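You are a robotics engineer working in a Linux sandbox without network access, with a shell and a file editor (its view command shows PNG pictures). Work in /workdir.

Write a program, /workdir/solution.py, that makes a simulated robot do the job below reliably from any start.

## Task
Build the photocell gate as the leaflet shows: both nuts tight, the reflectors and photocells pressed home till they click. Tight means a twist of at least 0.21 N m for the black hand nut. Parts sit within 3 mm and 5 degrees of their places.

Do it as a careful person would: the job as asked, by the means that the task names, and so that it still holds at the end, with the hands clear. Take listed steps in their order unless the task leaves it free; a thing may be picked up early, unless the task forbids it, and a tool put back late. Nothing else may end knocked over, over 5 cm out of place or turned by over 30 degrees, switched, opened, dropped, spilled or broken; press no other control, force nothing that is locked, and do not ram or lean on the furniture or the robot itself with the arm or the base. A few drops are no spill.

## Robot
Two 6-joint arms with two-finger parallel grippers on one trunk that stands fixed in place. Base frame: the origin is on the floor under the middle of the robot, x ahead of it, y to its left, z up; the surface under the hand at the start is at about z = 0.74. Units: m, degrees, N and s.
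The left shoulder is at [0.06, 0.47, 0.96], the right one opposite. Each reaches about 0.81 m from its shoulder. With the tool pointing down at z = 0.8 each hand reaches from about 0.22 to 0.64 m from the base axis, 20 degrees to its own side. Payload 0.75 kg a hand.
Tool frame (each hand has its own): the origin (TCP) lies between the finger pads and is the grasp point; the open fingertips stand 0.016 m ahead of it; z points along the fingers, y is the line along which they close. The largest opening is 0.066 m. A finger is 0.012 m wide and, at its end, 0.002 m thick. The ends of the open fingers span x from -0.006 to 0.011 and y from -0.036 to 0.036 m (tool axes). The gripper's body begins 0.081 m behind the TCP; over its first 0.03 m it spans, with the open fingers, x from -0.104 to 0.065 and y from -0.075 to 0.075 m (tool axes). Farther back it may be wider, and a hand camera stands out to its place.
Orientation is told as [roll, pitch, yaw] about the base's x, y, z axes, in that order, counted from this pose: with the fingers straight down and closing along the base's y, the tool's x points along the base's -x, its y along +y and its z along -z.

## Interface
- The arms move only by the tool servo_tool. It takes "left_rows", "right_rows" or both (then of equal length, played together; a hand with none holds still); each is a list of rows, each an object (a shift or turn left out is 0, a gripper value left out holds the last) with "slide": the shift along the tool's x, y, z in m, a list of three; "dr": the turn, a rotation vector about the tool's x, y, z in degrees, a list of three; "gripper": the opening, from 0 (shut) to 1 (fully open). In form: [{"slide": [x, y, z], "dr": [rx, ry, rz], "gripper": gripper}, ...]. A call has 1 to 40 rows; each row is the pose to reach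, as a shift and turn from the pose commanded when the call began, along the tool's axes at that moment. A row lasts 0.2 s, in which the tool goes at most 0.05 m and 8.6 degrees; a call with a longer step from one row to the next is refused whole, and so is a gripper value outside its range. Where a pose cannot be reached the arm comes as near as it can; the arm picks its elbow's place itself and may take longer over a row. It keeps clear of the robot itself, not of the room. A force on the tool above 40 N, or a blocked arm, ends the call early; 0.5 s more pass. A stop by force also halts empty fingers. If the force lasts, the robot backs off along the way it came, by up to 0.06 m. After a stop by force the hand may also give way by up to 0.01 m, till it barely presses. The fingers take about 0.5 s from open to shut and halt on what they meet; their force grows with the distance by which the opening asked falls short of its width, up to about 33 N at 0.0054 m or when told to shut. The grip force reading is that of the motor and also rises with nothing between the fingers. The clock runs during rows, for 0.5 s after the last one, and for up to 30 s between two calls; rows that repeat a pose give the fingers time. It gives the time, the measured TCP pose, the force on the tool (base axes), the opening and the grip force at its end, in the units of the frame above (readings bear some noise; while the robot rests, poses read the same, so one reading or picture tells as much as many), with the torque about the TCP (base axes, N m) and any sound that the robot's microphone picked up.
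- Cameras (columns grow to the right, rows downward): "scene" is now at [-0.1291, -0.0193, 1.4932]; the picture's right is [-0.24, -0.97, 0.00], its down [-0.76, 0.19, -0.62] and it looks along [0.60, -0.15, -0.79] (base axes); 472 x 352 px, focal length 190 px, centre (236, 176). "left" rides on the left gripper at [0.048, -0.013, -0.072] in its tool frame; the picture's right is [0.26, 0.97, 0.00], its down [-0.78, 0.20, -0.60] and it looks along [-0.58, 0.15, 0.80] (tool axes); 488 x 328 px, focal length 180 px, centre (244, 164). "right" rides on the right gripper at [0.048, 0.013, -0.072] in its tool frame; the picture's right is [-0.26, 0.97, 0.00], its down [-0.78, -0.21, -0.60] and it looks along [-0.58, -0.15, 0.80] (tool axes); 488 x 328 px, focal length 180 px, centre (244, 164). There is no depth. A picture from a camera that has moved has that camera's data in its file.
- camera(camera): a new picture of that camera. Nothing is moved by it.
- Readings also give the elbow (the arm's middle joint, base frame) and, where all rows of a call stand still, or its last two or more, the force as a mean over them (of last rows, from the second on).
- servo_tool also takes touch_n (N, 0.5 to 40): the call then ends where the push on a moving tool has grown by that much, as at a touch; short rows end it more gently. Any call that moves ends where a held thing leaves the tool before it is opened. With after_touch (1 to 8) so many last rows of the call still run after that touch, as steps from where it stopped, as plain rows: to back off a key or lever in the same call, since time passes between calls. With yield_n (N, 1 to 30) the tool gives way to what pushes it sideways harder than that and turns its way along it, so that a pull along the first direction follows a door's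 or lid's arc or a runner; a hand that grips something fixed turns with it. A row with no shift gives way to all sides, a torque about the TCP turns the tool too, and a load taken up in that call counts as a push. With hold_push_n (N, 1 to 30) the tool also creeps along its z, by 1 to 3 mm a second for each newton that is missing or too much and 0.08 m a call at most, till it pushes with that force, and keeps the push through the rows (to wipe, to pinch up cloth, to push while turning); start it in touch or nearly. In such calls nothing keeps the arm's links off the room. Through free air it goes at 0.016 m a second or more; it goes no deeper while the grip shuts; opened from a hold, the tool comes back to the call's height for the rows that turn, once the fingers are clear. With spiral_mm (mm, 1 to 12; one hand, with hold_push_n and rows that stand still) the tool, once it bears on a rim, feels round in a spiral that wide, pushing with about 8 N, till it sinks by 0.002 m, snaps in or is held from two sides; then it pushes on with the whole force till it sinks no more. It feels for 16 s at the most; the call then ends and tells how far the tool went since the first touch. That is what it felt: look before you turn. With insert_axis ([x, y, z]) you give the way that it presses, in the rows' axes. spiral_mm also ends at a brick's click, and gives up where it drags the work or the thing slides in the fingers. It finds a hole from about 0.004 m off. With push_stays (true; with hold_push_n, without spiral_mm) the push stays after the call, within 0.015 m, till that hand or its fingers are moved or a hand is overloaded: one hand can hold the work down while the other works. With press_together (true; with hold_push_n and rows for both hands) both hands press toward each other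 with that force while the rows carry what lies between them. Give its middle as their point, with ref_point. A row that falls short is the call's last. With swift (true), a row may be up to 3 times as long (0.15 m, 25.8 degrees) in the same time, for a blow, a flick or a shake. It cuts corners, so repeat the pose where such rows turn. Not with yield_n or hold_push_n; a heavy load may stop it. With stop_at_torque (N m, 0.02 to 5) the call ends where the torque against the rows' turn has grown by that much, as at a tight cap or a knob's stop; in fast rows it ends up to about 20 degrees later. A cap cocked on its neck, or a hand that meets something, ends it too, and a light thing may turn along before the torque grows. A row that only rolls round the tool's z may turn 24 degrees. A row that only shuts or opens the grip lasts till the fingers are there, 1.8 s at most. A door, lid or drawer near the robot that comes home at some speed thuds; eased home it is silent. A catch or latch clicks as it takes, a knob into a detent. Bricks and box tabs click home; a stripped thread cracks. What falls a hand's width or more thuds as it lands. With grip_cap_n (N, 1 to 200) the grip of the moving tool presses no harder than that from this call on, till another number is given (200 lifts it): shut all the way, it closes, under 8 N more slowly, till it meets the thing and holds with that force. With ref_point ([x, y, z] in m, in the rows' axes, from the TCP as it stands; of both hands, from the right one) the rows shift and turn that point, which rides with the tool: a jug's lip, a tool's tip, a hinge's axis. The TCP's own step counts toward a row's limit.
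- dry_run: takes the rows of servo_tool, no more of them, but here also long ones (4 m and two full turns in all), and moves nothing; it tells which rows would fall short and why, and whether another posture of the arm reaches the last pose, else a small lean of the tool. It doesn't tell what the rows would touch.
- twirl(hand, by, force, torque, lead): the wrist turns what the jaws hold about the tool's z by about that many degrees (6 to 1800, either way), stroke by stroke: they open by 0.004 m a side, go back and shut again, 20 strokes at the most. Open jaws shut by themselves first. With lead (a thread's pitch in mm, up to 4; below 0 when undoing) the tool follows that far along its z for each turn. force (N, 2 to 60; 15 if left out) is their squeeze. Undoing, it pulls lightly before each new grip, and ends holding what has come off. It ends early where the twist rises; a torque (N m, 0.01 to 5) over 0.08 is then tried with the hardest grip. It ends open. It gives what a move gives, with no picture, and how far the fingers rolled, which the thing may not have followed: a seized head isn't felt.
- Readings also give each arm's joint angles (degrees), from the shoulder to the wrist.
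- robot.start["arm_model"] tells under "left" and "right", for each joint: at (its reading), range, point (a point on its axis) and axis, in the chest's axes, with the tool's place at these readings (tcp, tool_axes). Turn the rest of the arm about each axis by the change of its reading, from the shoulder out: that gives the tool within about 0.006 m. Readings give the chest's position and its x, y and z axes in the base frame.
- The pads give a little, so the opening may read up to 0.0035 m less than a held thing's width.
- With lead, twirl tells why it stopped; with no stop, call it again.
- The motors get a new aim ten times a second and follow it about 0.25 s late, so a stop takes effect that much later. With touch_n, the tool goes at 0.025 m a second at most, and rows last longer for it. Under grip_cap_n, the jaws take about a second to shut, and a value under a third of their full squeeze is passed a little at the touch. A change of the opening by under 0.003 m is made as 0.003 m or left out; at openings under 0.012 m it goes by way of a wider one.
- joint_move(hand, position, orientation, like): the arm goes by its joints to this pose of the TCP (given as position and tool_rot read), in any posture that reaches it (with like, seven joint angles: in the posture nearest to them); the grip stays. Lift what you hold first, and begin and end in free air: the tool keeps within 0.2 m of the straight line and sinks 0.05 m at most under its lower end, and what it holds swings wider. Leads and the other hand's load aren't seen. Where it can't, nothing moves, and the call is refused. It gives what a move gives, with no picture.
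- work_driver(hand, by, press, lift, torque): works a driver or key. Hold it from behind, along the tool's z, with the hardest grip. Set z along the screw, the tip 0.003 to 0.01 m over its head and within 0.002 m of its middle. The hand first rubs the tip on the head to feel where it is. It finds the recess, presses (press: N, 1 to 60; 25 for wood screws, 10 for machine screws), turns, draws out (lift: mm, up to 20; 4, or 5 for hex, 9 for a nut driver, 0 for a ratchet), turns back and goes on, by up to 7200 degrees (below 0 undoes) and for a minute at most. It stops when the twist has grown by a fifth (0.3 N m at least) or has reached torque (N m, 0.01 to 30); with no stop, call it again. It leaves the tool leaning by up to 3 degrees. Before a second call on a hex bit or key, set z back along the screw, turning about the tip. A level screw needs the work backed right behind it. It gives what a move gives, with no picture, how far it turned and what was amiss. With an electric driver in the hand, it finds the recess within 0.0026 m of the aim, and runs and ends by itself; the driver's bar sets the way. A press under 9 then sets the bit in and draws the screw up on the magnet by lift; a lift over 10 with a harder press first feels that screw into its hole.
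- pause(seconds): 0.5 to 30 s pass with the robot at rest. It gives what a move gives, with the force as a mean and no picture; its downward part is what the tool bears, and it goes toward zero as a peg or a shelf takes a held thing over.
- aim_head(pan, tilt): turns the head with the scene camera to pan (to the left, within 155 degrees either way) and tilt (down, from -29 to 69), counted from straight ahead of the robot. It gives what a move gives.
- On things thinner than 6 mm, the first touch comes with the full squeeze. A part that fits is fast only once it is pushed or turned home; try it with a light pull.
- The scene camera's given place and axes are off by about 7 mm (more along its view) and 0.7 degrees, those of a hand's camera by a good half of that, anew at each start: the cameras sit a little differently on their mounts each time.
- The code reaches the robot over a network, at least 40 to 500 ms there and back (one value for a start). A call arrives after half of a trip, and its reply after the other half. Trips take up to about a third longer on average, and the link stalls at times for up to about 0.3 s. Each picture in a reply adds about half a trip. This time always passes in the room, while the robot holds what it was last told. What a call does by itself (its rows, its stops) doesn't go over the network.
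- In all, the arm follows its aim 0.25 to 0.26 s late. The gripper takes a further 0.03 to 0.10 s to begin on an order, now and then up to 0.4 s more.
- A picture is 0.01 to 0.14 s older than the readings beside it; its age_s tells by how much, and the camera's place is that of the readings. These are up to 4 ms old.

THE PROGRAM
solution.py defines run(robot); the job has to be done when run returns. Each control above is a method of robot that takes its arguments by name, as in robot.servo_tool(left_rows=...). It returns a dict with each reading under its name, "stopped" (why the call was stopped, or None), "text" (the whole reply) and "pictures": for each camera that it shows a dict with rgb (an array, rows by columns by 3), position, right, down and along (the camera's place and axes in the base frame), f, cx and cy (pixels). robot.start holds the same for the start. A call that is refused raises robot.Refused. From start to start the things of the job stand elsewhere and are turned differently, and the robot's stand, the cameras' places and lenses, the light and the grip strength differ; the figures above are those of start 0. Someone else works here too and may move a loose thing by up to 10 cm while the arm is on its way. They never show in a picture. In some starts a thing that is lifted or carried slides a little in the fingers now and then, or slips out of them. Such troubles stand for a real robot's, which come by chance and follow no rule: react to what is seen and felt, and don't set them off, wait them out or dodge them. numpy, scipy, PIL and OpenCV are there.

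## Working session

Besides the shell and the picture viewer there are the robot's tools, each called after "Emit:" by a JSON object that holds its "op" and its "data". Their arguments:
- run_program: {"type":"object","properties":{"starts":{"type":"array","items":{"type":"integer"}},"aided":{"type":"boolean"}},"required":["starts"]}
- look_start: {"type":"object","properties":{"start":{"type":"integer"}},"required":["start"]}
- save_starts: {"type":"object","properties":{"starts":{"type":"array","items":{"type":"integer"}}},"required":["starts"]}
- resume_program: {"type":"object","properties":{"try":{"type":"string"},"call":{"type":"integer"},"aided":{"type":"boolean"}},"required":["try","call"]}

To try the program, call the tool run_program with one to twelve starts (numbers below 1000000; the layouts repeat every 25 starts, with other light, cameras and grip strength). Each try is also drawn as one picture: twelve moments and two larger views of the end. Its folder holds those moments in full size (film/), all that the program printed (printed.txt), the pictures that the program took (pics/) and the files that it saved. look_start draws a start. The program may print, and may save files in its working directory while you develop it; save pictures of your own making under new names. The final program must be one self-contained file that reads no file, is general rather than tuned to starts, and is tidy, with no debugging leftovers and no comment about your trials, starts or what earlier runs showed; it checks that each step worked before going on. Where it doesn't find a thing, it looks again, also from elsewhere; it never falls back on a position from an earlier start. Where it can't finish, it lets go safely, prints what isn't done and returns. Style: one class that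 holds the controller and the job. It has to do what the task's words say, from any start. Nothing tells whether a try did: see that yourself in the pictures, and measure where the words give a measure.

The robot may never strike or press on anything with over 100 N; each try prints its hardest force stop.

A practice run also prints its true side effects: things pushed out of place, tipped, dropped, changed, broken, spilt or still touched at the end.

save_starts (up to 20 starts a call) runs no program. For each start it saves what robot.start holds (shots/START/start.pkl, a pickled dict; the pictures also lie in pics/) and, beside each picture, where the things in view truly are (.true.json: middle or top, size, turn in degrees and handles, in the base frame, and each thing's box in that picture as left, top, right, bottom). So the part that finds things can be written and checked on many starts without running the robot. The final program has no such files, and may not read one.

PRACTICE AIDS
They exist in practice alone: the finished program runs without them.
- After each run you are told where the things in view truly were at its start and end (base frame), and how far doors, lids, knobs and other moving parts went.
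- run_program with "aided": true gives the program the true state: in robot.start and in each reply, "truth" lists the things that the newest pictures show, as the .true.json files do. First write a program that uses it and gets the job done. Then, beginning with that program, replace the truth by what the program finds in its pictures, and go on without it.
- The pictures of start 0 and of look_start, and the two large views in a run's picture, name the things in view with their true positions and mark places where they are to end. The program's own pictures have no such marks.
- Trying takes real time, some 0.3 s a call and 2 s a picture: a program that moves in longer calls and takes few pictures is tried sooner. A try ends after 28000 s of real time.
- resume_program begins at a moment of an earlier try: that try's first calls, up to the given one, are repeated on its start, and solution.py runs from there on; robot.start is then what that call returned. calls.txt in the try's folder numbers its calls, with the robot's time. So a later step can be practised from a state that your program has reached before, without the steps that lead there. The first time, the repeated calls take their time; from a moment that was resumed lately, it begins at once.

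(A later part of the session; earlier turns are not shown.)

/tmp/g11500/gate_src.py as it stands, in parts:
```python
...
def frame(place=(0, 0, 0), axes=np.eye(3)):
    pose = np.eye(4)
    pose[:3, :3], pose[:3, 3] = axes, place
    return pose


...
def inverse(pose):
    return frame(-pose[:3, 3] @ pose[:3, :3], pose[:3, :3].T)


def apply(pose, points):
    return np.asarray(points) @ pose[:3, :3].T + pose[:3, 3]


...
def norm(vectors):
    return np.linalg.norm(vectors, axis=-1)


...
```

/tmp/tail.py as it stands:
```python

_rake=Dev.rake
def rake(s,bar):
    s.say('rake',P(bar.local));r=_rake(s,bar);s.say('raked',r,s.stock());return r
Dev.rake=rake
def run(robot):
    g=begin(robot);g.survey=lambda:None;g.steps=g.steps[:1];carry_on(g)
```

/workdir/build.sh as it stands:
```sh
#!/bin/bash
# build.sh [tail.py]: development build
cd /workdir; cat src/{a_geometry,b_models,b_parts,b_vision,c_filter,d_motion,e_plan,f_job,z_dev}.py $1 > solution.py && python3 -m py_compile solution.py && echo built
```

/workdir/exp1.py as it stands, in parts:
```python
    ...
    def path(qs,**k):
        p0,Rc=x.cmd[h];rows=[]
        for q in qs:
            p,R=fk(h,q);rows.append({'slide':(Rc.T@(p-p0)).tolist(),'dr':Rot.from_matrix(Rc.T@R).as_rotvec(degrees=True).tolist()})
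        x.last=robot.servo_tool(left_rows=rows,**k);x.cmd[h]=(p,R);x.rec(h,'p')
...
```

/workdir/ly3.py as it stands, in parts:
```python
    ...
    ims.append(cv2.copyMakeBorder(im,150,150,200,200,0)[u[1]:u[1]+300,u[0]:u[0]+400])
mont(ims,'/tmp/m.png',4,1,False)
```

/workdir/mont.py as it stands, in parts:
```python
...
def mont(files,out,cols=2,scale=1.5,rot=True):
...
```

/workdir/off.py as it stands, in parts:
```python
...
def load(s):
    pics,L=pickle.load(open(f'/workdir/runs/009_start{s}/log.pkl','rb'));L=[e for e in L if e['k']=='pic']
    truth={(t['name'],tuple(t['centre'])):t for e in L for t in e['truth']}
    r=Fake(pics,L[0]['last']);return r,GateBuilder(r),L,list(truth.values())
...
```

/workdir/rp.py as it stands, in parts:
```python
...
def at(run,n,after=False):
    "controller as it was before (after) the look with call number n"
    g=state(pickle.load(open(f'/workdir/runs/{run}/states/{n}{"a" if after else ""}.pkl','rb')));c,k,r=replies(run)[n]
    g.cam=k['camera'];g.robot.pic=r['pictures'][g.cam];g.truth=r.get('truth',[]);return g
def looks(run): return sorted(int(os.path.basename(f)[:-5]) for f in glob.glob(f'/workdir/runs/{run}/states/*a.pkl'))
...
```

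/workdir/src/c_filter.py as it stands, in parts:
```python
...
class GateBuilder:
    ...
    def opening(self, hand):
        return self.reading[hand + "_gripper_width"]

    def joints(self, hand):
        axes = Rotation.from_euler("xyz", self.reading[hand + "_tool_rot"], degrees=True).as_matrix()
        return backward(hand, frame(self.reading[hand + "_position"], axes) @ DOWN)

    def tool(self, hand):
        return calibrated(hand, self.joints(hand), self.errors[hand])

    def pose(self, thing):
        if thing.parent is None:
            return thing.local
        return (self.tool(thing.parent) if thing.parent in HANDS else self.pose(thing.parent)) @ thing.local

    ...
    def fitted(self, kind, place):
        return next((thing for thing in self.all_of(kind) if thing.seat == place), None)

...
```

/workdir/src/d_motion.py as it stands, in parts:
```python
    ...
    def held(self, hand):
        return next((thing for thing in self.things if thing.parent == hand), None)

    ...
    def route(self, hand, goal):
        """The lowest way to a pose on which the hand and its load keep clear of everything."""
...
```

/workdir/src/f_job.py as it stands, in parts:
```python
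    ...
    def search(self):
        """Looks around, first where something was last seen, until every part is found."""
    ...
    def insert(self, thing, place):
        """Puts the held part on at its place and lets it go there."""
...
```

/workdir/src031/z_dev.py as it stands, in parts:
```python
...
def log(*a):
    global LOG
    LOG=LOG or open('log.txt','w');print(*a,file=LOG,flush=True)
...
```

```bash
cd /workdir && cat > lean2.py <<'E'
import pickle,sys,glob,re,numpy as np
def replies(d):
    with open(d+'/replies.pkl','rb') as f:
        while True:
            try: yield pickle.load(f)
            except EOFError: return
def lean(T):
    g=lambda k:[p for n,p,y in T if k in n]
    y=np.radians([y for n,p,y in T if 'base' in n][0]);v=np.array([-np.sin(y),np.cos(y),0]);v*=np.sign(v[0]);b=g('base')[0]
    top=g('bar')+g('nut')+g('photoc');low=g('base')+g('reflec')
    if len(top)<6: return None
    return (np.mean(top,0)-(np.mean(low,0) if len(low)==4 else b))@v*1e3
out={}
for l in open('e031.txt'):
    out['031_'+l[:4]]=lean([(n.strip(),np.array(eval(p)),float(y)) for n,p,y in re.findall(r'([a-z ]+) middle (\[.*?\]), turned (-?[\d.]+)',l)])
for d in sorted(sum([glob.glob(f'runs/{r}_*') for r in sys.argv[1:]],[])):
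    last={}
    C=[r['truth'] for name,k,r in replies(d) if name=='camera']
    T=[(t['name'],np.array(t['centre']),t['yaw']) for t in C[-1]]
    if any('base' in t[0] for t in T): out[d[5:].replace('start','')]=lean(T)
v=sorted((x,k) for k,x in out.items() if x is not None)
print(len(v),' '.join(f'{k}:{x:.1f}' for x,k in v))
E
python3 lean2.py 027 030 032
```

```text
48 032_118:-1.9 031_1001:-1.8 032_126:-1.7 030_93:-1.6 030_79:-1.5 032_114:-1.3 032_116:-1.2 031_1006:-1.2 031_1008:-1.2 027_55:-1.2 031_1009:-1.1 030_72:-1.1 031_1007:-1.0 030_90:-1.0 031_1000:-0.9 027_60:-0.9 030_89:-0.8 032_1005:-0.8 032_101:-0.8 027_50:-0.6 027_69:-0.6 030_81:-0.6 031_1011:-0.6 031_1010:-0.6 032_112:-0.5 027_53:-0.4 027_49:-0.4 032_113:-0.4 027_59:-0.3 031_1005:-0.3 027_61:-0.3 030_76:-0.3 030_82:-0.3 030_87:-0.3 027_67:-0.2 030_73:-0.2 032_119:-0.2 032_115:-0.1 030_83:-0.0 030_77:-0.0 032_117:0.0 027_71:0.1 031_1004:0.2 031_1003:0.4 027_63:0.6 031_1002:0.6 027_66:5.2 032_1001:214.3
```

```bash
cd /workdir && cat > /tmp/rt.py <<'E'
import sys;sys.path.insert(0,'/workdir')
from rp import *
g=at('032_start1001',313,True);t=g.held('left');post=g.fitted('post',-108)
for dx,dy in((.15,.2),(-.08,0),(.0,-.1),(.15,0)):
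    goal=frame((dx,dy,-.125))@g.tool('left')
    R=g.route('left',goal);print((dx,dy),' '.join('%.0f/%.0f'%(norm(p[:2])*1e3,p[2]*1e3-143.5) for p in [apply(inverse(g.pose(post)),(q@t.local)[:3,3]) for q in R[:8]]))
E
export OMP_NUM_THREADS=1; echo "sideways/height of the block's foot over the stud's tip, mm"; SRC=src031 python3 /tmp/rt.py; echo new; python3 /tmp/rt.py
```

```text
sideways/height of the block's foot over the stud's tip, mm
(0.15, 0.2) 3/-24 3/-24 15/-29 33/-35 52/-42 71/-49 90/-57 109/-66
(-0.08, 0) 3/-24 3/-24 24/-22 44/-21 64/-22 83/-24 83/-24 83/-35
(0.0, -0.1) 3/-24 3/-24 10/-38 23/-52 35/-67 48/-83 61/-99 73/-115
(0.15, 0) 3/-12 3/1 3/1 19/4 41/7 62/8 84/8 105/7
new
(0.15, 0.2) 3/-10 3/5 3/20 3/34 3/49 3/63 3/78 3/93
(-0.08, 0) 3/-12 3/1 3/13 3/26 3/26 24/28 44/29 64/28
(0.0, -0.1) 3/-12 3/1 3/13 3/26 3/26 18/26 37/27 57/27
(0.15, 0) 3/-12 3/1 3/13 3/26 3/26 19/30 40/32 62/33
```

```bash
cd /workdir && ./build.sh && rm -rf runs/02[23]_*/seen runs/02[23]_*/states
```

```text
built
```

Emit:
{"op": "run_program", "data": {"starts": [1001,120,121,122,123,124,125,127,128,129,130,131], "aided": true}}

```text
start 1001: the program ran to its end; ended at 1698 s after 802 calls; force stops 0; side effects: none; picture: runs/033_start1001/film.png
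truly, at the start (base frame, m): gate base middle [0.422, 0.052, 0.759], turned 20.0 degrees; gate post middle [0.56, 0.296, 0.816], turned -90.0 degrees; guide block middle [0.349, 0.241, 0.755], turned 87.0 degrees; gate post middle [0.56, 0.244, 0.816], turned -90.0 degrees; guide block middle [0.637, 0.348, 0.755], turned -159.0 degrees; cross bar middle [0.621, 0.037, 0.747], turned -82.0 degrees; black hand nut middle [0.417, -0.077, 0.748], turned 77.0 degrees; black hand nut middle [0.632, -0.378, 0.748], turned -100.0 degrees; barrel photocell middle [0.279, -0.337, 0.783], turned -83.0 degrees; reflector middle [0.712, -0.31, 0.747], turned 20.0 degrees; barrel photocell middle [0.374, -0.136, 0.783], turned 121.0 degrees; reflector middle [0.256, -0.17, 0.747], turned 51.0 degrees; barrel photocell middle [0.661, -0.349, 0.753], turned 92.0 degrees; reflector middle [0.473, -0.307, 0.747], turned 8.0 degrees
truly, at the end (base frame, m): gate base middle [0.35, 0.273, 0.759], turned 87.0 degrees; gate post middle [0.343, 0.166, 0.826], turned -95.0 degrees; guide block middle [0.343, 0.165, 0.793], turned 85.0 degrees; gate post middle [0.355, 0.381, 0.826], turned -5.0 degrees; guide block middle [0.356, 0.381, 0.793], turned -95.0 degrees; cross bar middle [0.349, 0.273, 0.875], turned -93.0 degrees; black hand nut middle [0.354, 0.381, 0.891], turned 114.0 degrees; black hand nut middle [0.342, 0.166, 0.891], turned -136.0 degrees; barrel photocell middle [0.348, 0.273, 0.886], turned -11.0 degrees; reflector middle [0.35, 0.273, 0.761], turned 93.0 degrees; barrel photocell middle [0.351, 0.325, 0.886], turned 178.0 degrees; reflector middle [0.347, 0.221, 0.761], turned 119.0 degrees; barrel photocell middle [0.346, 0.221, 0.886], turned -84.0 degrees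; reflector middle [0.353, 0.325, 0.761], turned 112.0 degrees
The gate is built.
LEFT [] 802 calls cpu 105

start 120: the program ran to its end; ended at 1650 s after 733 calls; force stops 0; side effects: none; picture: runs/033_start120/film.png
truly, at the start (base frame, m): gate base middle [0.357, 0.027, 0.759], turned 82.0 degrees; gate post middle [0.56, 0.296, 0.816], turned -90.0 degrees; guide block middle [0.404, 0.247, 0.755], turned 106.0 degrees; gate post middle [0.56, 0.244, 0.816], turned -90.0 degrees; guide block middle [0.384, 0.343, 0.755], turned -90.0 degrees; cross bar middle [0.493, 0.091, 0.747], turned 86.0 degrees; black hand nut middle [0.526, -0.1, 0.748], turned 166.0 degrees; black hand nut middle [0.546, -0.223, 0.748], turned -50.0 degrees; barrel photocell middle [0.372, -0.199, 0.783], turned 0.0 degrees; reflector middle [0.617, -0.393, 0.747], turned -116.0 degrees; barrel photocell middle [0.653, -0.23, 0.783], turned 142.0 degrees; reflector middle [0.482, -0.311, 0.747], turned -50.0 degrees; barrel photocell middle [0.611, -0.032, 0.783], turned 150.0 degrees; reflector middle [0.546, -0.396, 0.747], turned -114.0 degrees
truly, at the end (base frame, m): gate base middle [0.37, 0.256, 0.759], turned 83.0 degrees; gate post middle [0.382, 0.363, 0.825], turned -99.0 degrees; guide block middle [0.357, 0.149, 0.793], turned 81.0 degrees; gate post middle [0.356, 0.149, 0.825], turned -9.0 degrees; guide block middle [0.382, 0.363, 0.793], turned -99.0 degrees; cross bar middle [0.369, 0.256, 0.875], turned 83.0 degrees; black hand nut middle [0.356, 0.149, 0.891], turned 141.0 degrees; black hand nut middle [0.381, 0.363, 0.891], turned 40.0 degrees; barrel photocell middle [0.363, 0.205, 0.885], turned 38.0 degrees; reflector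 middle [0.376, 0.307, 0.761], turned -33.0 degrees; barrel photocell middle [0.375, 0.308, 0.885], turned -130.0 degrees; reflector middle [0.364, 0.204, 0.761], turned 19.0 degrees; barrel photocell middle [0.369, 0.256, 0.885], turned -171.0 degrees; reflector middle [0.37, 0.256, 0.761], turned -45.0 degrees
Setback: the reflector is not where it was
The gate is built.
LEFT [] 733 calls cpu 82

start 121: the program ran to its end; ended at 1651 s after 745 calls; force stops 0; side effects: none; picture: runs/033_start121/film.png
truly, at the start (base frame, m): gate base middle [0.424, 0.091, 0.759], turned -10.0 degrees; gate post middle [0.56, 0.296, 0.816], turned -90.0 degrees; guide block middle [0.402, 0.278, 0.755], turned 100.0 degrees; gate post middle [0.56, 0.244, 0.816], turned -90.0 degrees; guide block middle [0.393, 0.374, 0.755], turned 32.0 degrees; cross bar middle [0.344, -0.241, 0.747], turned 80.0 degrees; black hand nut middle [0.639, -0.273, 0.748], turned 170.0 degrees; black hand nut middle [0.507, -0.134, 0.748], turned -119.0 degrees; barrel photocell middle [0.624, -0.026, 0.783], turned 118.0 degrees; reflector middle [0.458, -0.032, 0.747], turned 139.0 degrees; barrel photocell middle [0.415, -0.296, 0.783], turned -154.0 degrees; reflector middle [0.443, -0.366, 0.747], turned 86.0 degrees; barrel photocell middle [0.485, -0.191, 0.783], turned -13.0 degrees; reflector middle [0.428, -0.171, 0.747], turned 92.0 degrees
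truly, at the end (base frame, m): gate base middle [0.368, 0.225, 0.759], turned -50.0 degrees; gate post middle [0.298, 0.307, 0.825], turned -143.0 degrees; guide block middle [0.298, 0.307, 0.793], turned 128.0 degrees; gate post middle [0.438, 0.142, 0.825], turned -53.0 degrees; guide block middle [0.438, 0.142, 0.793], turned 128.0 degrees; cross bar middle [0.368, 0.224, 0.875], turned 130.0 degrees; black hand nut middle [0.298, 0.307, 0.891], turned -141.0 degrees; black hand nut middle [0.437, 0.142, 0.891], turned -108.0 degrees; barrel photocell middle [0.335, 0.264, 0.885], turned 160.0 degrees; reflector middle [0.401, 0.185, 0.761], turned 177.0 degrees; barrel photocell middle [0.368, 0.224, 0.885], turned -98.0 degrees; reflector middle [0.334, 0.265, 0.761], turned 158.0 degrees; barrel photocell middle [0.402, 0.184, 0.885], turned 39.0 degrees; reflector middle [0.368, 0.225, 0.761], turned 162.0 degrees
Setback: the fingers did not close well on the photocell
The gate is built.
LEFT [] 745 calls cpu 85

start 122: the program ran to its end; ended at 1555 s after 732 calls; force stops 0; side effects: none; picture: runs/033_start122/film.png
truly, at the start (base frame, m): gate base middle [0.484, 0.057, 0.759], turned -100.0 degrees; gate post middle [0.56, 0.296, 0.816], turned -90.0 degrees; guide block middle [0.634, 0.096, 0.755], turned -13.0 degrees; gate post middle [0.56, 0.244, 0.816], turned -90.0 degrees; guide block middle [0.403, 0.337, 0.755], turned -10.0 degrees; cross bar middle [0.58, 0.035, 0.747], turned -90.0 degrees; black hand nut middle [0.251, -0.162, 0.748], turned -176.0 degrees; black hand nut middle [0.67, -0.314, 0.748], turned -81.0 degrees; barrel photocell middle [0.324, -0.059, 0.783], turned 154.0 degrees;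 reflector middle [0.595, -0.381, 0.747], turned -55.0 degrees; barrel photocell middle [0.46, -0.2, 0.783], turned 139.0 degrees; reflector middle [0.25, -0.012, 0.747], turned -150.0 degrees; barrel photocell middle [0.53, -0.258, 0.783], turned 68.0 degrees; reflector middle [0.395, -0.358, 0.747], turned -137.0 degrees
truly, at the end (base frame, m): gate base middle [0.359, 0.313, 0.759], turned -65.0 degrees; gate post middle [0.313, 0.411, 0.825], turned -67.0 degrees; guide block middle [0.313, 0.411, 0.793], turned 113.0 degrees; gate post middle [0.405, 0.216, 0.825], turned -66.0 degrees; guide block middle [0.405, 0.216, 0.793], turned 114.0 degrees; cross bar middle [0.359, 0.313, 0.875], turned -65.0 degrees; black hand nut middle [0.405, 0.216, 0.891], turned 51.0 degrees; black hand nut middle [0.313, 0.411, 0.891], turned -53.0 degrees; barrel photocell middle [0.381, 0.266, 0.885], turned 180.0 degrees; reflector middle [0.337, 0.36, 0.761], turned 29.0 degrees; barrel photocell middle [0.359, 0.313, 0.885], turned -165.0 degrees; reflector middle [0.381, 0.266, 0.761], turned -21.0 degrees; barrel photocell middle [0.336, 0.36, 0.885], turned 138.0 degrees; reflector middle [0.359, 0.313, 0.761], turned -66.0 degrees
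The gate is built.
LEFT [] 732 calls cpu 83

start 123: the program ran to its end; ended at 1839 s after 753 calls; force stops 5, the hardest at 40 N; side effects: none; picture: runs/033_start123/film.png
truly, at the start (base frame, m): gate base middle [0.383, 0.113, 0.759], turned 9.0 degrees; gate post middle [0.56, 0.296, 0.816], turned -90.0 degrees; guide block middle [0.591, 0.411, 0.755], turned -19.0 degrees; gate post middle [0.56, 0.244, 0.816], turned -90.0 degrees; guide block middle [0.266, 0.309, 0.755], turned -75.0 degrees; cross bar middle [0.576, 0.082, 0.747], turned -90.0 degrees; black hand nut middle [0.371, -0.094, 0.748], turned 167.0 degrees; black hand nut middle [0.667, -0.164, 0.748], turned -163.0 degrees; barrel photocell middle [0.631, 0.112, 0.783], turned -129.0 degrees; reflector middle [0.433, -0.352, 0.747], turned -37.0 degrees; barrel photocell middle [0.459, -0.262, 0.783], turned -110.0 degrees; reflector middle [0.476, -0.068, 0.747], turned 120.0 degrees; barrel photocell middle [0.527, -0.22, 0.783], turned -105.0 degrees; reflector middle [0.528, -0.158, 0.747], turned -48.0 degrees
truly, at the end (base frame, m): gate base middle [0.362, 0.268, 0.759], turned 61.0 degrees; gate post middle [0.31, 0.173, 0.825], turned -121.0 degrees; guide block middle [0.31, 0.173, 0.793], turned -121.0 degrees; gate post middle [0.414, 0.362, 0.825], turned -31.0 degrees; guide block middle [0.413, 0.362, 0.793], turned -121.0 degrees; cross bar middle [0.362, 0.267, 0.875], turned 61.0 degrees; black hand nut middle [0.414, 0.362, 0.891], turned -167.0 degrees; black hand nut middle [0.31, 0.173, 0.891], turned 153.0 degrees; barrel photocell middle [0.337, 0.221, 0.885], turned -144.0 degrees; reflector middle [0.337, 0.222, 0.761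], turned -5.0 degrees; barrel photocell middle [0.387, 0.313, 0.885], turned -44.0 degrees; reflector middle [0.387, 0.313, 0.761], turned 168.0 degrees; barrel photocell middle [0.362, 0.267, 0.885], turned -45.0 degrees; reflector middle [0.362, 0.268, 0.761], turned 76.0 degrees
Setback: the fingers did not close well on the bar
Setback: the fingers did not close well on the bar
The gate is built.
LEFT [] 753 calls cpu 96

start 124: the program ran to its end; ended at 1490 s after 697 calls; force stops 0; side effects: none; picture: runs/033_start124/film.png
truly, at the start (base frame, m): gate base middle [0.374, 0.275, 0.759], turned 177.0 degrees; gate post middle [0.56, 0.296, 0.816], turned -90.0 degrees; guide block middle [0.399, 0.398, 0.755], turned -28.0 degrees; gate post middle [0.56, 0.244, 0.816], turned -90.0 degrees; guide block middle [0.63, 0.307, 0.755], turned -166.0 degrees; cross bar middle [0.485, 0.106, 0.747], turned -168.0 degrees; black hand nut middle [0.459, -0.03, 0.748], turned 163.0 degrees; black hand nut middle [0.352, -0.206, 0.748], turned -140.0 degrees; barrel photocell middle [0.296, -0.206, 0.783], turned 179.0 degrees; reflector middle [0.491, -0.084, 0.747], turned 162.0 degrees; barrel photocell middle [0.535, -0.403, 0.783], turned 18.0 degrees; reflector middle [0.644, -0.261, 0.747], turned -104.0 degrees; barrel photocell middle [0.405, -0.094, 0.783], turned 18.0 degrees; reflector middle [0.354, -0.064, 0.747], turned -87.0 degrees
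truly, at the end (base frame, m): gate base middle [0.392, 0.377, 0.759], turned -145.0 degrees; gate post middle [0.303, 0.316, 0.825], turned -148.0 degrees; guide block middle [0.48, 0.438, 0.793], turned -147.0 degrees; guide block middle [0.303, 0.315, 0.793], turned -148.0 degrees; cross bar middle [0.391, 0.377, 0.875], turned -145.0 degrees; black hand nut middle [0.479, 0.439, 0.891], turned -114.0 degrees; black hand nut middle [0.302, 0.316, 0.891], turned -28.0 degrees; barrel photocell middle [0.391, 0.377, 0.886], turned -114.0 degrees; reflector middle [0.392, 0.377, 0.761], turned -149.0 degrees; barrel photocell middle [0.348, 0.347, 0.886], turned 98.0 degrees; reflector middle [0.349, 0.347, 0.761], turned -9.0 degrees; barrel photocell middle [0.434, 0.406, 0.886], turned 87.0 degrees; reflector middle [0.434, 0.406, 0.761], turned -37.0 degrees
The gate is built.
LEFT [] 697 calls cpu 87

start 125: the program ran to its end; ended at 1630 s after 721 calls; force stops 0; side effects: none; picture: runs/033_start125/film.png
truly, at the start (base frame, m): gate base middle [0.47, 0.025, 0.759], turned -90.0 degrees; gate post middle [0.56, 0.296, 0.816], turned -90.0 degrees; guide block middle [0.344, 0.085, 0.755], turned 110.0 degrees; gate post middle [0.56, 0.244, 0.816], turned -90.0 degrees; guide block middle [0.338, 0.197, 0.755], turned 171.0 degrees; cross bar middle [0.61, 0.054, 0.747], turned 77.0 degrees; black hand nut middle [0.634, -0.267, 0.748], turned -156.0 degrees; black hand nut middle [0.455, -0.165, 0.748], turned -64.0 degrees; barrel photocell middle [0.253, -0.245, 0.783], turned 68.0 degrees; reflector middle [0.305, -0.222, 0.747], turned -148.0 degrees; barrel photocell middle [0.509, -0.33, 0.783], turned 133.0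 degrees; reflector middle [0.312, -0.319, 0.747], turned -96.0 degrees; barrel photocell middle [0.562, -0.318, 0.783], turned -153.0 degrees; reflector middle [0.341, -0.006, 0.747], turned -111.0 degrees
truly, at the end (base frame, m): gate base middle [0.384, 0.371, 0.759], turned -79.0 degrees; gate post middle [0.364, 0.477, 0.825], turned -81.0 degrees; guide block middle [0.405, 0.265, 0.793], turned 99.0 degrees; gate post middle [0.405, 0.265, 0.825], turned 9.0 degrees; guide block middle [0.364, 0.477, 0.793], turned -81.0 degrees; cross bar middle [0.384, 0.371, 0.875], turned -79.0 degrees; black hand nut middle [0.364, 0.477, 0.891], turned -35.0 degrees; black hand nut middle [0.405, 0.265, 0.891], turned -102.0 degrees; barrel photocell middle [0.394, 0.32, 0.885], turned 111.0 degrees; reflector middle [0.384, 0.371, 0.761], turned -46.0 degrees; barrel photocell middle [0.384, 0.371, 0.885], turned -138.0 degrees; reflector middle [0.374, 0.422, 0.761], turned 5.0 degrees; barrel photocell middle [0.374, 0.422, 0.885], turned -98.0 degrees; reflector middle [0.394, 0.32, 0.761], turned -70.0 degrees
The gate is built.
LEFT [] 721 calls cpu 85

start 127: the program ran to its end; ended at 1800 s after 744 calls; force stops 0; side effects: none; picture: runs/033_start127/film.png
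truly, at the start (base frame, m): gate base middle [0.47, 0.024, 0.759], turned -90.0 degrees; gate post middle [0.56, 0.296, 0.816], turned -90.0 degrees; guide block middle [0.338, 0.329, 0.755], turned 141.0 degrees; gate post middle [0.56, 0.244, 0.816], turned -90.0 degrees; guide block middle [0.514, 0.445, 0.755], turned 93.0 degrees; cross bar middle [0.598, 0.033, 0.747], turned 104.0 degrees; black hand nut middle [0.343, -0.049, 0.748], turned 156.0 degrees; black hand nut middle [0.681, -0.196, 0.748], turned 90.0 degrees; barrel photocell middle [0.377, 0.011, 0.783], turned -43.0 degrees; reflector middle [0.338, 0.101, 0.747], turned 18.0 degrees; barrel photocell middle [0.482, -0.27, 0.783], turned -94.0 degrees; reflector middle [0.511, -0.142, 0.747], turned -179.0 degrees; barrel photocell middle [0.365, -0.238, 0.783], turned 84.0 degrees; reflector middle [0.547, -0.212, 0.747], turned 118.0 degrees
truly, at the end (base frame, m): gate base middle [0.354, 0.345, 0.759], turned -71.0 degrees; gate post middle [0.319, 0.448, 0.825], turned -74.0 degrees; guide block middle [0.319, 0.448, 0.793], turned 106.0 degrees; gate post middle [0.388, 0.243, 0.825], turned -73.0 degrees; guide block middle [0.388, 0.243, 0.793], turned 107.0 degrees; cross bar middle [0.353, 0.345, 0.875], turned 109.0 degrees; black hand nut middle [0.388, 0.243, 0.891], turned -157.0 degrees; black hand nut middle [0.319, 0.448, 0.891], turned 110.0 degrees; barrel photocell middle [0.37, 0.296, 0.885], turned -9.0 degrees; reflector middle [0.37, 0.296, 0.761], turned 49.0 degrees; barrel photocell middle [0.336, 0.395, 0.885], turned -14.0 degrees; reflector middle [0.354, 0.345, 0.761], turned -117.0 degrees; barrel photocell middle [0.353, 0.345, 0.885], turned 143.0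 degrees; reflector middle [0.337, 0.394, 0.761], turned -148.0 degrees
The gate is built.
LEFT [] 744 calls cpu 77

start 128: the program ran to its end; ended at 1697 s after 755 calls; force stops 0; side effects: none; picture: runs/033_start128/film.png
truly, at the start (base frame, m): gate base middle [0.41, 0.052, 0.759], turned -3.0 degrees; gate post middle [0.56, 0.296, 0.816], turned -90.0 degrees; guide block middle [0.262, 0.256, 0.755], turned -24.0 degrees; gate post middle [0.56, 0.244, 0.816], turned -90.0 degrees; guide block middle [0.485, 0.165, 0.755], turned -11.0 degrees; cross bar middle [0.61, 0.059, 0.747], turned -81.0 degrees; black hand nut middle [0.529, -0.119, 0.748], turned 174.0 degrees; black hand nut middle [0.703, -0.182, 0.748], turned 120.0 degrees; barrel photocell middle [0.387, -0.217, 0.783], turned -116.0 degrees; reflector middle [0.445, -0.137, 0.747], turned 144.0 degrees; barrel photocell middle [0.538, -0.043, 0.783], turned -89.0 degrees; reflector middle [0.367, -0.281, 0.747], turned 156.0 degrees; barrel photocell middle [0.527, -0.251, 0.783], turned -87.0 degrees; reflector middle [0.53, -0.301, 0.747], turned -128.0 degrees
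truly, at the end (base frame, m): gate base middle [0.373, 0.259, 0.759], turned 69.0 degrees; gate post middle [0.333, 0.158, 0.825], turned -113.0 degrees; guide block middle [0.412, 0.359, 0.793], turned 68.0 degrees; gate post middle [0.412, 0.359, 0.825], turned -22.0 degrees; guide block middle [0.333, 0.158, 0.793], turned 67.0 degrees; cross bar middle [0.373, 0.259, 0.875], turned -111.0 degrees; black hand nut middle [0.412, 0.359, 0.891], turned -113.0 degrees; black hand nut middle [0.333, 0.158, 0.891], turned 114.0 degrees; barrel photocell middle [0.392, 0.307, 0.885], turned -63.0 degrees; reflector middle [0.391, 0.307, 0.761], turned -168.0 degrees; barrel photocell middle [0.373, 0.259, 0.885], turned -51.0 degrees; reflector middle [0.373, 0.259, 0.761], turned -151.0 degrees; barrel photocell middle [0.354, 0.21, 0.885], turned -32.0 degrees; reflector middle [0.354, 0.211, 0.761], turned -87.0 degrees
Setback: the reflector is not where it was
The gate is built.
LEFT [] 755 calls cpu 91

start 129: the program ran to its end; ended at 1690 s after 708 calls; force stops 0; side effects: none; picture: runs/033_start129/film.png
truly, at the start (base frame, m): gate base middle [0.37, 0.144, 0.759], turned 23.0 degrees; gate post middle [0.56, 0.296, 0.816], turned -90.0 degrees; guide block middle [0.4, 0.343, 0.755], turned 163.0 degrees; gate post middle [0.56, 0.244, 0.816], turned -90.0 degrees; guide block middle [0.652, 0.34, 0.755], turned -174.0 degrees; cross bar middle [0.597, 0.062, 0.747], turned 74.0 degrees; black hand nut middle [0.507, -0.3, 0.748], turned -89.0 degrees; black hand nut middle [0.399, -0.054, 0.748], turned 138.0 degrees; barrel photocell middle [0.643, -0.338, 0.783], turned 94.0 degrees; reflector middle [0.519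, -0.359, 0.747], turned -162.0 degrees; barrel photocell middle [0.431, -0.233, 0.783], turned 164.0 degrees; reflector middle [0.488, -0.11, 0.747], turned -139.0 degrees; barrel photocell middle [0.506, -0.054, 0.783], turned 93.0 degrees; reflector middle [0.46, -0.179, 0.747], turned -76.0 degrees
truly, at the end (base frame, m): gate base middle [0.372, 0.27, 0.759], turned 59.0 degrees; gate post middle [0.316, 0.178, 0.825], turned -123.0 degrees; guide block middle [0.316, 0.178, 0.793], turned -123.0 degrees; gate post middle [0.427, 0.362, 0.825], turned -34.0 degrees; guide block middle [0.428, 0.362, 0.793], turned -124.0 degrees; cross bar middle [0.371, 0.27, 0.875], turned -121.0 degrees; black hand nut middle [0.315, 0.178, 0.891], turned -115.0 degrees; black hand nut middle [0.427, 0.362, 0.891], turned -110.0 degrees; barrel photocell middle [0.344, 0.226, 0.886], turned 149.0 degrees; reflector middle [0.345, 0.225, 0.761], turned -104.0 degrees; barrel photocell middle [0.371, 0.27, 0.885], turned -137.0 degrees; reflector middle [0.399, 0.314, 0.761], turned -99.0 degrees; barrel photocell middle [0.398, 0.315, 0.885], turned 107.0 degrees; reflector middle [0.372, 0.27, 0.761], turned -15.0 degrees
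The gate is built.
LEFT [] 708 calls cpu 87

start 130: the program ran to its end; ended at 1557 s after 713 calls; force stops 0; side effects: none; picture: runs/033_start130/film.png
truly, at the start (base frame, m): gate base middle [0.488, 0.024, 0.759], turned -95.0 degrees; gate post middle [0.56, 0.296, 0.816], turned -90.0 degrees; guide block middle [0.546, 0.395, 0.755], turned -52.0 degrees; gate post middle [0.56, 0.244, 0.816], turned -90.0 degrees; guide block middle [0.337, -0.026, 0.755], turned 42.0 degrees; cross bar middle [0.376, 0.27, 0.747], turned -26.0 degrees; black hand nut middle [0.292, -0.258, 0.748], turned -164.0 degrees; black hand nut middle [0.465, -0.298, 0.748], turned 61.0 degrees; barrel photocell middle [0.604, -0.03, 0.783], turned -62.0 degrees; reflector middle [0.513, -0.211, 0.747], turned 101.0 degrees; barrel photocell middle [0.589, 0.096, 0.783], turned 71.0 degrees; reflector middle [0.394, -0.229, 0.747], turned 148.0 degrees; barrel photocell middle [0.382, -0.146, 0.783], turned -151.0 degrees; reflector middle [0.575, -0.085, 0.747], turned -177.0 degrees
truly, at the end (base frame, m): gate base middle [0.4, 0.242, 0.759], turned -72.0 degrees; gate post middle [0.368, 0.345, 0.825], turned -75.0 degrees; guide block middle [0.367, 0.345, 0.793], turned -74.0 degrees; gate post middle [0.433, 0.139, 0.825], turned -74.0 degrees; guide block middle [0.433, 0.139, 0.793], turned 106.0 degrees; cross bar middle [0.4, 0.242, 0.875], turned -73.0 degrees; black hand nut middle [0.433, 0.139, 0.891], turned -178.0 degrees; black hand nut middle [0.368, 0.345, 0.891], turned 74.0 degrees; barrel photocell middle [0.4, 0.242, 0.885], turned -30.0 degrees; reflector middle [0.384, 0.291, 0.761], turned 165.0 degrees;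 barrel photocell middle [0.385, 0.291, 0.885], turned 76.0 degrees; reflector middle [0.416, 0.192, 0.761], turned -164.0 degrees; barrel photocell middle [0.416, 0.192, 0.885], turned -117.0 degrees; reflector middle [0.4, 0.242, 0.761], turned -86.0 degrees
The gate is built.
LEFT [] 713 calls cpu 82

start 131: the program ran to its end; ended at 1890 s after 764 calls; force stops 0; side effects: none; picture: runs/033_start131/film.png
truly, at the start (base frame, m): gate base middle [0.361, 0.054, 0.759], turned 110.0 degrees; gate post middle [0.56, 0.296, 0.816], turned -90.0 degrees; guide block middle [0.453, 0.293, 0.755], turned -152.0 degrees; gate post middle [0.56, 0.244, 0.816], turned -90.0 degrees; guide block middle [0.506, 0.152, 0.755], turned 107.0 degrees; cross bar middle [0.636, 0.03, 0.747], turned -92.0 degrees; black hand nut middle [0.48, -0.238, 0.748], turned -80.0 degrees; black hand nut middle [0.51, -0.06, 0.748], turned -141.0 degrees; barrel photocell middle [0.66, -0.344, 0.783], turned -30.0 degrees; reflector middle [0.717, -0.302, 0.747], turned -51.0 degrees; barrel photocell middle [0.511, -0.122, 0.783], turned -97.0 degrees; reflector middle [0.536, 0.078, 0.747], turned 114.0 degrees; barrel photocell middle [0.49, -0.366, 0.783], turned -66.0 degrees; reflector middle [0.413, -0.279, 0.747], turned -24.0 degrees
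truly, at the end (base frame, m): gate base middle [0.336, 0.274, 0.759], turned 95.0 degrees; gate post middle [0.327, 0.381, 0.825], turned -88.0 degrees; guide block middle [0.326, 0.381, 0.793], turned -87.0 degrees; gate post middle [0.345, 0.166, 0.825], turned -88.0 degrees; guide block middle [0.345, 0.166, 0.793], turned 93.0 degrees; cross bar middle [0.335, 0.274, 0.875], turned -85.0 degrees; black hand nut middle [0.327, 0.381, 0.891], turned -89.0 degrees; black hand nut middle [0.345, 0.166, 0.891], turned -179.0 degrees; barrel photocell middle [0.331, 0.325, 0.885], turned 49.0 degrees; reflector middle [0.332, 0.325, 0.761], turned 15.0 degrees; barrel photocell middle [0.34, 0.222, 0.885], turned -53.0 degrees; reflector middle [0.34, 0.222, 0.761], turned 117.0 degrees; barrel photocell middle [0.335, 0.274, 0.885], turned 1.0 degrees; reflector middle [0.336, 0.274, 0.761], turned 28.0 degrees
Setback: the base slipped out of the fingers
The gate is built.
LEFT [] 764 calls cpu 88
```

```bash
cd /workdir && grep -n -B3 -A3 "stopped in\|SETBACK" runs/033_start123/log.txt | cut -c1-200 | head -50; for s in 033_start121 032_start1005 033_start131; do echo == $s; grep -B4 -A2 "SETBACK" runs/$s/log.txt | cut -c1-170; done
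```

```text
1-[27 67s] survey [] bas(375,118,741 y-171 t0)t3 pos(552,250,745 y91 t0)t3 pos(552,302,745 y90 t0)t3 bar(568,88,740 y90 t0)t3 blo(257,314,740 y15 t0)t2 blo(581,418,740 y71 t0)t3 ref(427,-347,740 y-0 t
2-[27 67s] tow base (375,118,741 y-171 t0) 17.8 ('left', '(352,263,741 y-116 t0)', [])
3-[52 107s] pick left bar (567,88,740 y90 t0) lean 20
4:  [55] servo_tool: stops so far: 1, the hardest at 40 N | stopped in row 7 (left hand): the force on the tool passed its limit at 40 N (the readings are from after the stop); the commanded pose is n
5:  [58] servo_tool: stops so far: 2, the hardest at 40 N | stopped in row 4 (left hand): the force on the tool passed its limit at 40 N (the readings are from after the stop); the commanded pose is n
6:SETBACK the fingers did not close well on the bar
7-[63 135s] checkpoint reflector-52_63
8-[63 135s] pick right reflector (468,-63,740 y-0 t0) lean 5
9-[75 165s]   holds 28.4 in hand off [-2.   0.1  0.7 -0.3 -0.3 -0. ] 0.99 0.99
--
22-[109 234s]   accept? reflector est [-51.7  -0.5  21.3] z-axis [-0.  -0.8] yaw -0.6 fit 0.97 0.99 1.00 TRUE [-52.4  -0.4  21. ] tilt 0 yaw 17
23-[109 234s] DONE reflector -52
24-[109 234s] pick left bar (567,88,740 y90 t0) lean 20
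25:  [115] servo_tool: stops so far: 3, the hardest at 40 N | stopped in row 3 (left hand): the force on the tool passed its limit at 40 N (the readings are from after the stop); the commanded pose is
26:  [117] servo_tool: stops so far: 4, the hardest at 40 N | stopped in row 4 (left hand): the force on the tool passed its limit at 40 N (the readings are from after the stop); the commanded pose is
27:SETBACK the fingers did not close well on the bar
28-[122 262s] checkpoint reflector0_122
29-[122 262s] pick right reflector (521,-152,740 y-1 t0) lean 15
30-[136 299s]   holds 28.1 in hand off [-1.6  0.1  0.1 -0.5  0.2  0.1] 1.00 0.99
--
42-[171 369s]   accept? reflector est [ 0.1 -0.4 21.1] z-axis [ 0.2 -0.9] yaw -0.2 fit 0.92 0.99 1.00 TRUE [ 0.  0. 21.] tilt 0 yaw 15
43-[171 369s] DONE reflector 0
44-[171 369s] pick left bar (568,88,740 y90 t0) lean 20
45:  [177] servo_tool: stops so far: 5, the hardest at 40 N | stopped in row 4 (left hand): the force on the tool passed its limit at 40 N (the readings are from after the stop); the commanded pose is
46-[180 389s]   SLID bar [ 5.9 -0.2 -9.2 -1.2  0.2 -0.6] 1 0.87 0.96
47-[180 389s]   holds 31.6 in hand off [ 4.9 -0.1 -5.5 -1.2  0.4 -0.6] 0.87 0.96
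48-[189 415s]   put at (460,140,740 y-100 t0) now (460,140,740 y-99 t0) 0.97 0.97
--
139-[458 1060s]   round nut est [-108.     0.3  154.1] z-axis [-0.2  0. ] yaw -0.1 fit 0.86 0.97 1.00 TRUE [-108.3   -0.6  154. ] tilt 0 yaw 16
140-[465 1094s]   round nut est [-108.2    0.3  153. ] z-axis [-0.3  0. ] yaw -0.2 fit 0.84 0.96 1.00 TRUE [-108.3   -0.6  153. ] tilt 0 yaw -30
141-[472 1129s]   round nut est [-108.4    0.4  152. ] z-axis [-0.2  0. ] yaw -0.2 fit 0.86 0.97 1.00 TRUE [-108.3   -0.6  152. ] tilt 0 yaw 15
142:  [474] servo_tool: stops so far: 5, the hardest at 40 N | stopped in row 19 (left hand): the torque grew by the amount asked; the commanded pose is now the measured one
143-[485 1160s]   round nut est [-108.    -0.1  149.8] z-axis [-0.2  0. ] yaw -0.0 fit 0.78 0.97 1.00 TRUE [-108.3   -0.6  151. ] tilt 0 yaw -41
144-[493 1170s]   TIGHT 0.37 [(0.09, 65.8), (0.05, 65.8), (0.13, 65.8), (0.14, 65.8), (0.14, 65.8), (0.4, 27.3), (0.41, 27.3), (0.43, 27.0), (0.42, 27.0), (0.47, 27.0), (0.54, 27.0)] grip 0.0
145-[494 1173s] DONE nut -108
--
163-[576 1440s]   round nut est [107.6  -0.3 153.8] z-axis [-0.1  0. ] yaw -1.0 fit 0.84 0.94 1.00 TRUE [107.4   0.1 154. ] tilt 0 yaw 27
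164-[583 1474s]   round nut est [107.6  -0.3 152.1] z-axis [-0.2 -0. ] yaw -1.1 fit 0.83 0.96 1.00 TRUE [107.4   0.1 153. ] tilt 0 yaw -18
165-[590 1508s]   round nut est [107.3  -0.2 151.2] z-axis [-0.2 -0. ] yaw -1.3 fit 0.80 0.95 1.00 TRUE [107.4   0.1 152. ] tilt 0 yaw 27
166:  [592] servo_tool: stops so far: 5, the hardest at 40 N | stopped in row 25 (left hand): the torque grew by the amount asked; the commanded pose is now the measured one
167-[603 1543s]   round nut est [107.4  -0.4 150.1] z-axis [-0.2 -0. ] yaw -1.3 fit 0.79 0.97 1.00 TRUE [107.9  -0.8 151. ] tilt 0 yaw 10
168-[612 1555s]   TIGHT 0.35 [(0.11, 65.5), (0.16, 65.5), (0.12, 65.5), (0.08, 65.5), (0.13, 65.5), (0.04, 27.8), (0.31, 27.3), (0.36, 27.3), (0.38, 27.3), (0.41, 27.3), (0.49, 27.3), (0.51, 27.3)] gr
169-[613 1557s] DONE nut 108
== 033_start121
[682 1529s] DONE photocell 0
[683 1530s] checkpoint photocell52_683
[683 1530s] pick right photocell (628,-22,740 y-2 t0) lean 35
[694 1555s]     settle 5 [ 3.4 -0.2  8.7] -> [1.7 0.8 4.6]
SETBACK the fingers did not close well on the photocell
[699 1562s] checkpoint photocell52_699
[699 1562s] pick right photocell (626,-23,740 y-2 t0) lean 35
== 032_start1005
[638 1407s] DONE photocell -52
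[639 1408s] checkpoint photocell0_639
[639 1408s] pick right photocell (598,-34,740 y1 t0) lean 30
[650 1430s]     settle 5 [ 4.8  5.6 14.2] -> [ 4.2  3.2 13.1]
SETBACK the fingers did not close well on the photocell
[655 1437s] checkpoint photocell0_655
[655 1437s] pick right photocell (599,-33,740 y0 t0) lean 30
== 033_start131
[27 70s] survey [] bas(354,56,741 y110 t0)t3 pos(554,246,746 y90 t0)t3 pos(554,298,746 y90 t0)t3 bar(630,31,740 y88 t0)t3 blo(447,295,740 y118 t0)t3 blo(500,154,740 y17 t
[27 70s] tow base (354,56,741 y110 t0) 13.7 ('left', '(333,273,741 y97 t0)', [])
  [40] servo_tool: stopped in row 3 (left hand): the held thing left the tool; the commanded pose is now the measured one
SETBACK the base slipped out of the fingers
[41 97s] search ['base']
[44 102s] searched [] pos(554,246,745 y90 t0)t3 pos(554,298,746 y90 t0)t3 bar(630,31,740 y88 t0)t3 blo(447,295,740 y118 t0)t3 blo(500,154,740 y17 t0)t3 ref(405,-280,740 y
```

```bash
cd /workdir && cat > /tmp/v.py <<'E'
import sys;sys.path.insert(0,'/workdir')
from rp import *
fs=[]
for run,a,b in(('033_start123',53,62),('032_start1005',641,654),('033_start121',685,698)):
    L=[n for n in looks(run) if a<=n<=b];print(run,L);fs+=[f'/workdir/runs/{run}/seen/{n:04d}.jpg' for n in L[-3:]]
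    with open(f'/workdir/runs/{run}/moves.pkl','rb') as f:
        while True:
            try: m=pickle.load(f)
            except EOFError: break
            if a<=m[0]<=b:
                r=replies(run)[m[0]][2];print('  ',m[0],m[1],'q',m[5].round(1),'cmd',m[4][-1].round(1)[:3],'F',m[6],'z %.0f'%(r[m[1]+'_position'][2]*1e3),'w %.1f'%(r[m[1]+'_gripper_width']*1e3))
mont(fs,'/tmp/m.png',3,.5,False)
E
python3 /tmp/v.py
```

```text
033_start123 [54, 56, 62]
   53 left q [ 30.6  64.2  33.5  21.2  70.  114.6] cmd [30.8 64.5 31.1] F [-9.0, 5.9, 2.4] z 815 w 65.5
   55 left q [ 30.6  67.7  28.2  21.2  71.2 114.3] cmd [30.8 68.3 28.5] F [-8.1, 4.5, -0.1] z 806 w 45.5
   57 left q [ 30.7  68.3  32.5  21.8  66.9 113.1] cmd [30.5 70.  29.3] F [-20.6, 12.0, 3.9] z 777 w 45.5
   58 left q [ 30.7  68.   30.8  21.8  67.3 113.4] cmd [30.4 72.1 26.2] F [10.6, -6.2, -0.2] z 790 w 45.5
   59 left q [ 30.7  68.3  31.4  21.8  67.  113.5] cmd [30.7 67.6 30.7] F [18.0, -9.8, -3.1] z 783 w 0.0
   60 left q [ 30.7  68.1  31.2  21.8  67.3 113.2] cmd [30.7 67.6 30.7] F [7.5, -4.0, -0.8] z 787 w 45.8
   61 left q [ 30.6  64.4  29.   21.2  72.7 114.9] cmd [30.5 63.3 27.8] F [2.4, -0.3, -3.3] z 838 w 45.8
032_start1005 [642, 644, 654]
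   641 right q [37.2 62.2 33.2  7.2 54.6 -7.6] cmd [37.1 62.5 29.4] F [-18.9, -14.2, 0.7] z 847 w 66.0
   643 right q [36.9 64.5 33.3  7.6 52.3 -8.1] cmd [36.6 63.7 32.2] F [-9.4, -5.7, 2.9] z 824 w 32.0
   645 right q [36.8 66.2 34.6  8.  50.6 -8.6] cmd [36.7 65.1 33.8] F [-16.0, -11.9, 2.8] z 797 w 32.0
   646 right q [36.8 66.  33.8  7.8 49.5 -8.5] cmd [37.1 63.8 32.9] F [-6.4, -6.2, -2.2] z 806 w 32.0
   647 right q [36.8 65.4 34.8  8.1 49.2 -8.6] cmd [37.  63.3 33.1] F [8.4, 5.6, -4.4] z 807 w 32.0
   648 right q [36.9 65.2 35.   7.9 49.8 -8.5] cmd [37.1 63.8 32.1] F [-6.6, -4.2, -3.4] z 807 w 32.0
   649 right q [36.8 65.3 33.3  7.8 50.6 -8.6] cmd [37.  65.1 31.1] F [-8.2, -6.7, 2.2] z 816 w 32.0
   650 right q [36.8 65.8 35.5  8.3 49.3 -8.7] cmd [36.9 65.3 33.8] F [2.7, 0.8, 2.9] z 798 w 32.0
   651 right q [36.9 65.8 35.5  8.2 49.1 -8.6] cmd [36.9 65.3 33.8] F [8.8, 5.7, 3.0] z 798 w 23.1
   652 right q [36.9 65.8 35.6  8.1 49.4 -8.5] cmd [36.9 65.3 33.8] F [-11.8, -8.1, 1.5] z 797 w 32.2
   653 right q [36.8 63.5 33.8  7.3 54.8 -7.6] cmd [36.9 60.8 32.5] F [-1.3, -0.8, -6.1] z 827 w 32.2
033_start121 [686, 688, 698]
   685 right q [37.  65.2 28.3  6.6 50.  -8.8] cmd [36.8 63.5 29.4] F [-5.0, -2.9, 1.9] z 854 w 65.7
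   687 right q [37.  65.9 32.5  7.  45.2 -9. ] cmd [36.5 65.  32.2] F [4.0, 3.0, 3.0] z 825 w 31.8
   689 right q [37.  67.8 32.4  6.7 44.2 -8.4] cmd [36.6 66.4 33. ] F [3.1, 2.0, 2.5] z 804 w 31.8
   690 right q [36.9 67.9 33.4  7.1 42.9 -8.4] cmd [36.3 65.1 33.8] F [11.1, 9.3, -4.9] z 798 w 31.8
   691 right q [36.8 66.6 32.6  6.8 43.2 -8.7] cmd [36.3 63.9 32.1] F [20.2, 16.7, -4.0] z 820 w 31.8
   692 right q [36.8 67.4 33.3  6.4 43.3 -7.9] cmd [36.5 66.4 33. ] F [-9.2, -7.5, 2.5] z 804 w 31.8
   693 right q [36.7 67.5 32.8  7.3 43.3 -8.6] cmd [36.6 65.1 32.1] F [-1.2, -0.4, -3.5] z 806 w 31.8
   694 right q [36.9 67.  33.5  6.7 43.3 -8.5] cmd [37.1 64.3 33. ] F [4.1, 2.5, -5.0] z 808 w 31.8
   695 right q [36.9 66.9 33.4  6.6 43.4 -8.3] cmd [37.1 64.3 33. ] F [-1.7, -2.9, -0.6] z 809 w 23.1
   696 right q [36.9 66.9 33.4  6.4 43.4 -8.2] cmd [37.1 64.3 33. ] F [-0.6, -1.9, -4.0] z 809 w 32.1
   697 right q [37.  64.5 31.7  5.8 48.2 -8. ] cmd [37. 62. 30.] F [1.3, 0.7, -5.5] z 841 w 32.1
```

```bash
cd /workdir && cat > /tmp/st.py <<'E'
import glob,re,pickle,numpy as np
np.set_printoptions(linewidth=220,suppress=True,precision=1)
rows=[]
for d in sorted(glob.glob('runs/027_*')+glob.glob('runs/03[0235]_*')):
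    M={}
    with open(d+'/moves.pkl','rb') as f:
        while True:
            try: m=pickle.load(f);M[m[0]]=m
            except EOFError: break
    cur=None
    for l in open(d+'/log.txt'):
        m=re.search(r'^\[(\d+) .*pick (\w+) (\w+) .* lean (\d+)',l)
        if m: cur=dict(n=int(m[1]),hand=m[2],kind=m[3],lean=int(m[4]),stops=0,settle=0,run=d[5:]);continue
        if not cur: continue
        if 'passed its limit' in l: cur['stops']+=1
        m=re.search(r'settle (\d) .*-> \[(.*)\]',l)
        if m: cur['settle']=np.linalg.norm(np.array(m[2].split(),float))
        h=re.search(r'^\[(\d+) .*holds .* off \[(.*?)\]',l)
        if h or 'SETBACK' in l:
            if h or 'close well' in l:
                end=int(h[1]) if h else cur['n']+14
                Q=[M[k][5] for k in range(cur['n']+1,end+1) if k in M and M[k][1]==cur['hand']];q=max(Q,key=lambda q:q[1])
                off=np.array(h[2].split(),float) if h else np.full(6,np.nan)
                rows.append((q[2],q[1],cur['lean'],cur['stops'],cur['settle'],not h,np.hypot(off[0],off[2])))
            cur=None
R=np.array(rows,float)
for a,b in((0,31),(31,34),(34,37),(37,40),(40,45),(45,55),(55,70),(70,200)):
    S=R[(R[:,0]>=a)&(R[:,0]<b)]
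    if len(S): print(f'elbow {a}-{b}: n {len(S)} shoulder {S[:,1].mean():.0f} lean {S[:,2].mean():.0f} stops {S[:,3].sum():.0f} unsettled {np.mean(S[:,4]>3):.2f} failed {S[:,5].sum():.0f} in-hand {np.nanmean(S[:,6]):.1f}')
S=R[R[:,2]>=35];print('lean>=35',len(S),'failed',S[:,5].sum(),'in-hand %.1f'%np.nanmean(S[:,6]),'max lean',S[:,2].max())
E
python3 /tmp/st.py
```

```text
elbow 0-31: n 2 shoulder 69 lean 20 stops 0 unsettled 0.00 failed 0 in-hand 0.8
elbow 31-34: n 13 shoulder 67 lean 16 stops 5 unsettled 0.31 failed 3 in-hand 3.2
elbow 34-37: n 8 shoulder 66 lean 29 stops 0 unsettled 0.25 failed 1 in-hand 1.6
elbow 37-40: n 8 shoulder 66 lean 10 stops 0 unsettled 0.12 failed 0 in-hand 2.1
elbow 40-45: n 41 shoulder 63 lean 20 stops 0 unsettled 0.02 failed 0 in-hand 1.7
elbow 45-55: n 121 shoulder 59 lean 10 stops 0 unsettled 0.04 failed 1 in-hand 1.9
elbow 55-70: n 334 shoulder 49 lean 1 stops 0 unsettled 0.01 failed 0 in-hand 2.1
elbow 70-200: n 501 shoulder 38 lean 1 stops 0 unsettled 0.01 failed 0 in-hand 1.8
lean>=35 25 failed 1.0 in-hand 3.5 max lean 50.0
```

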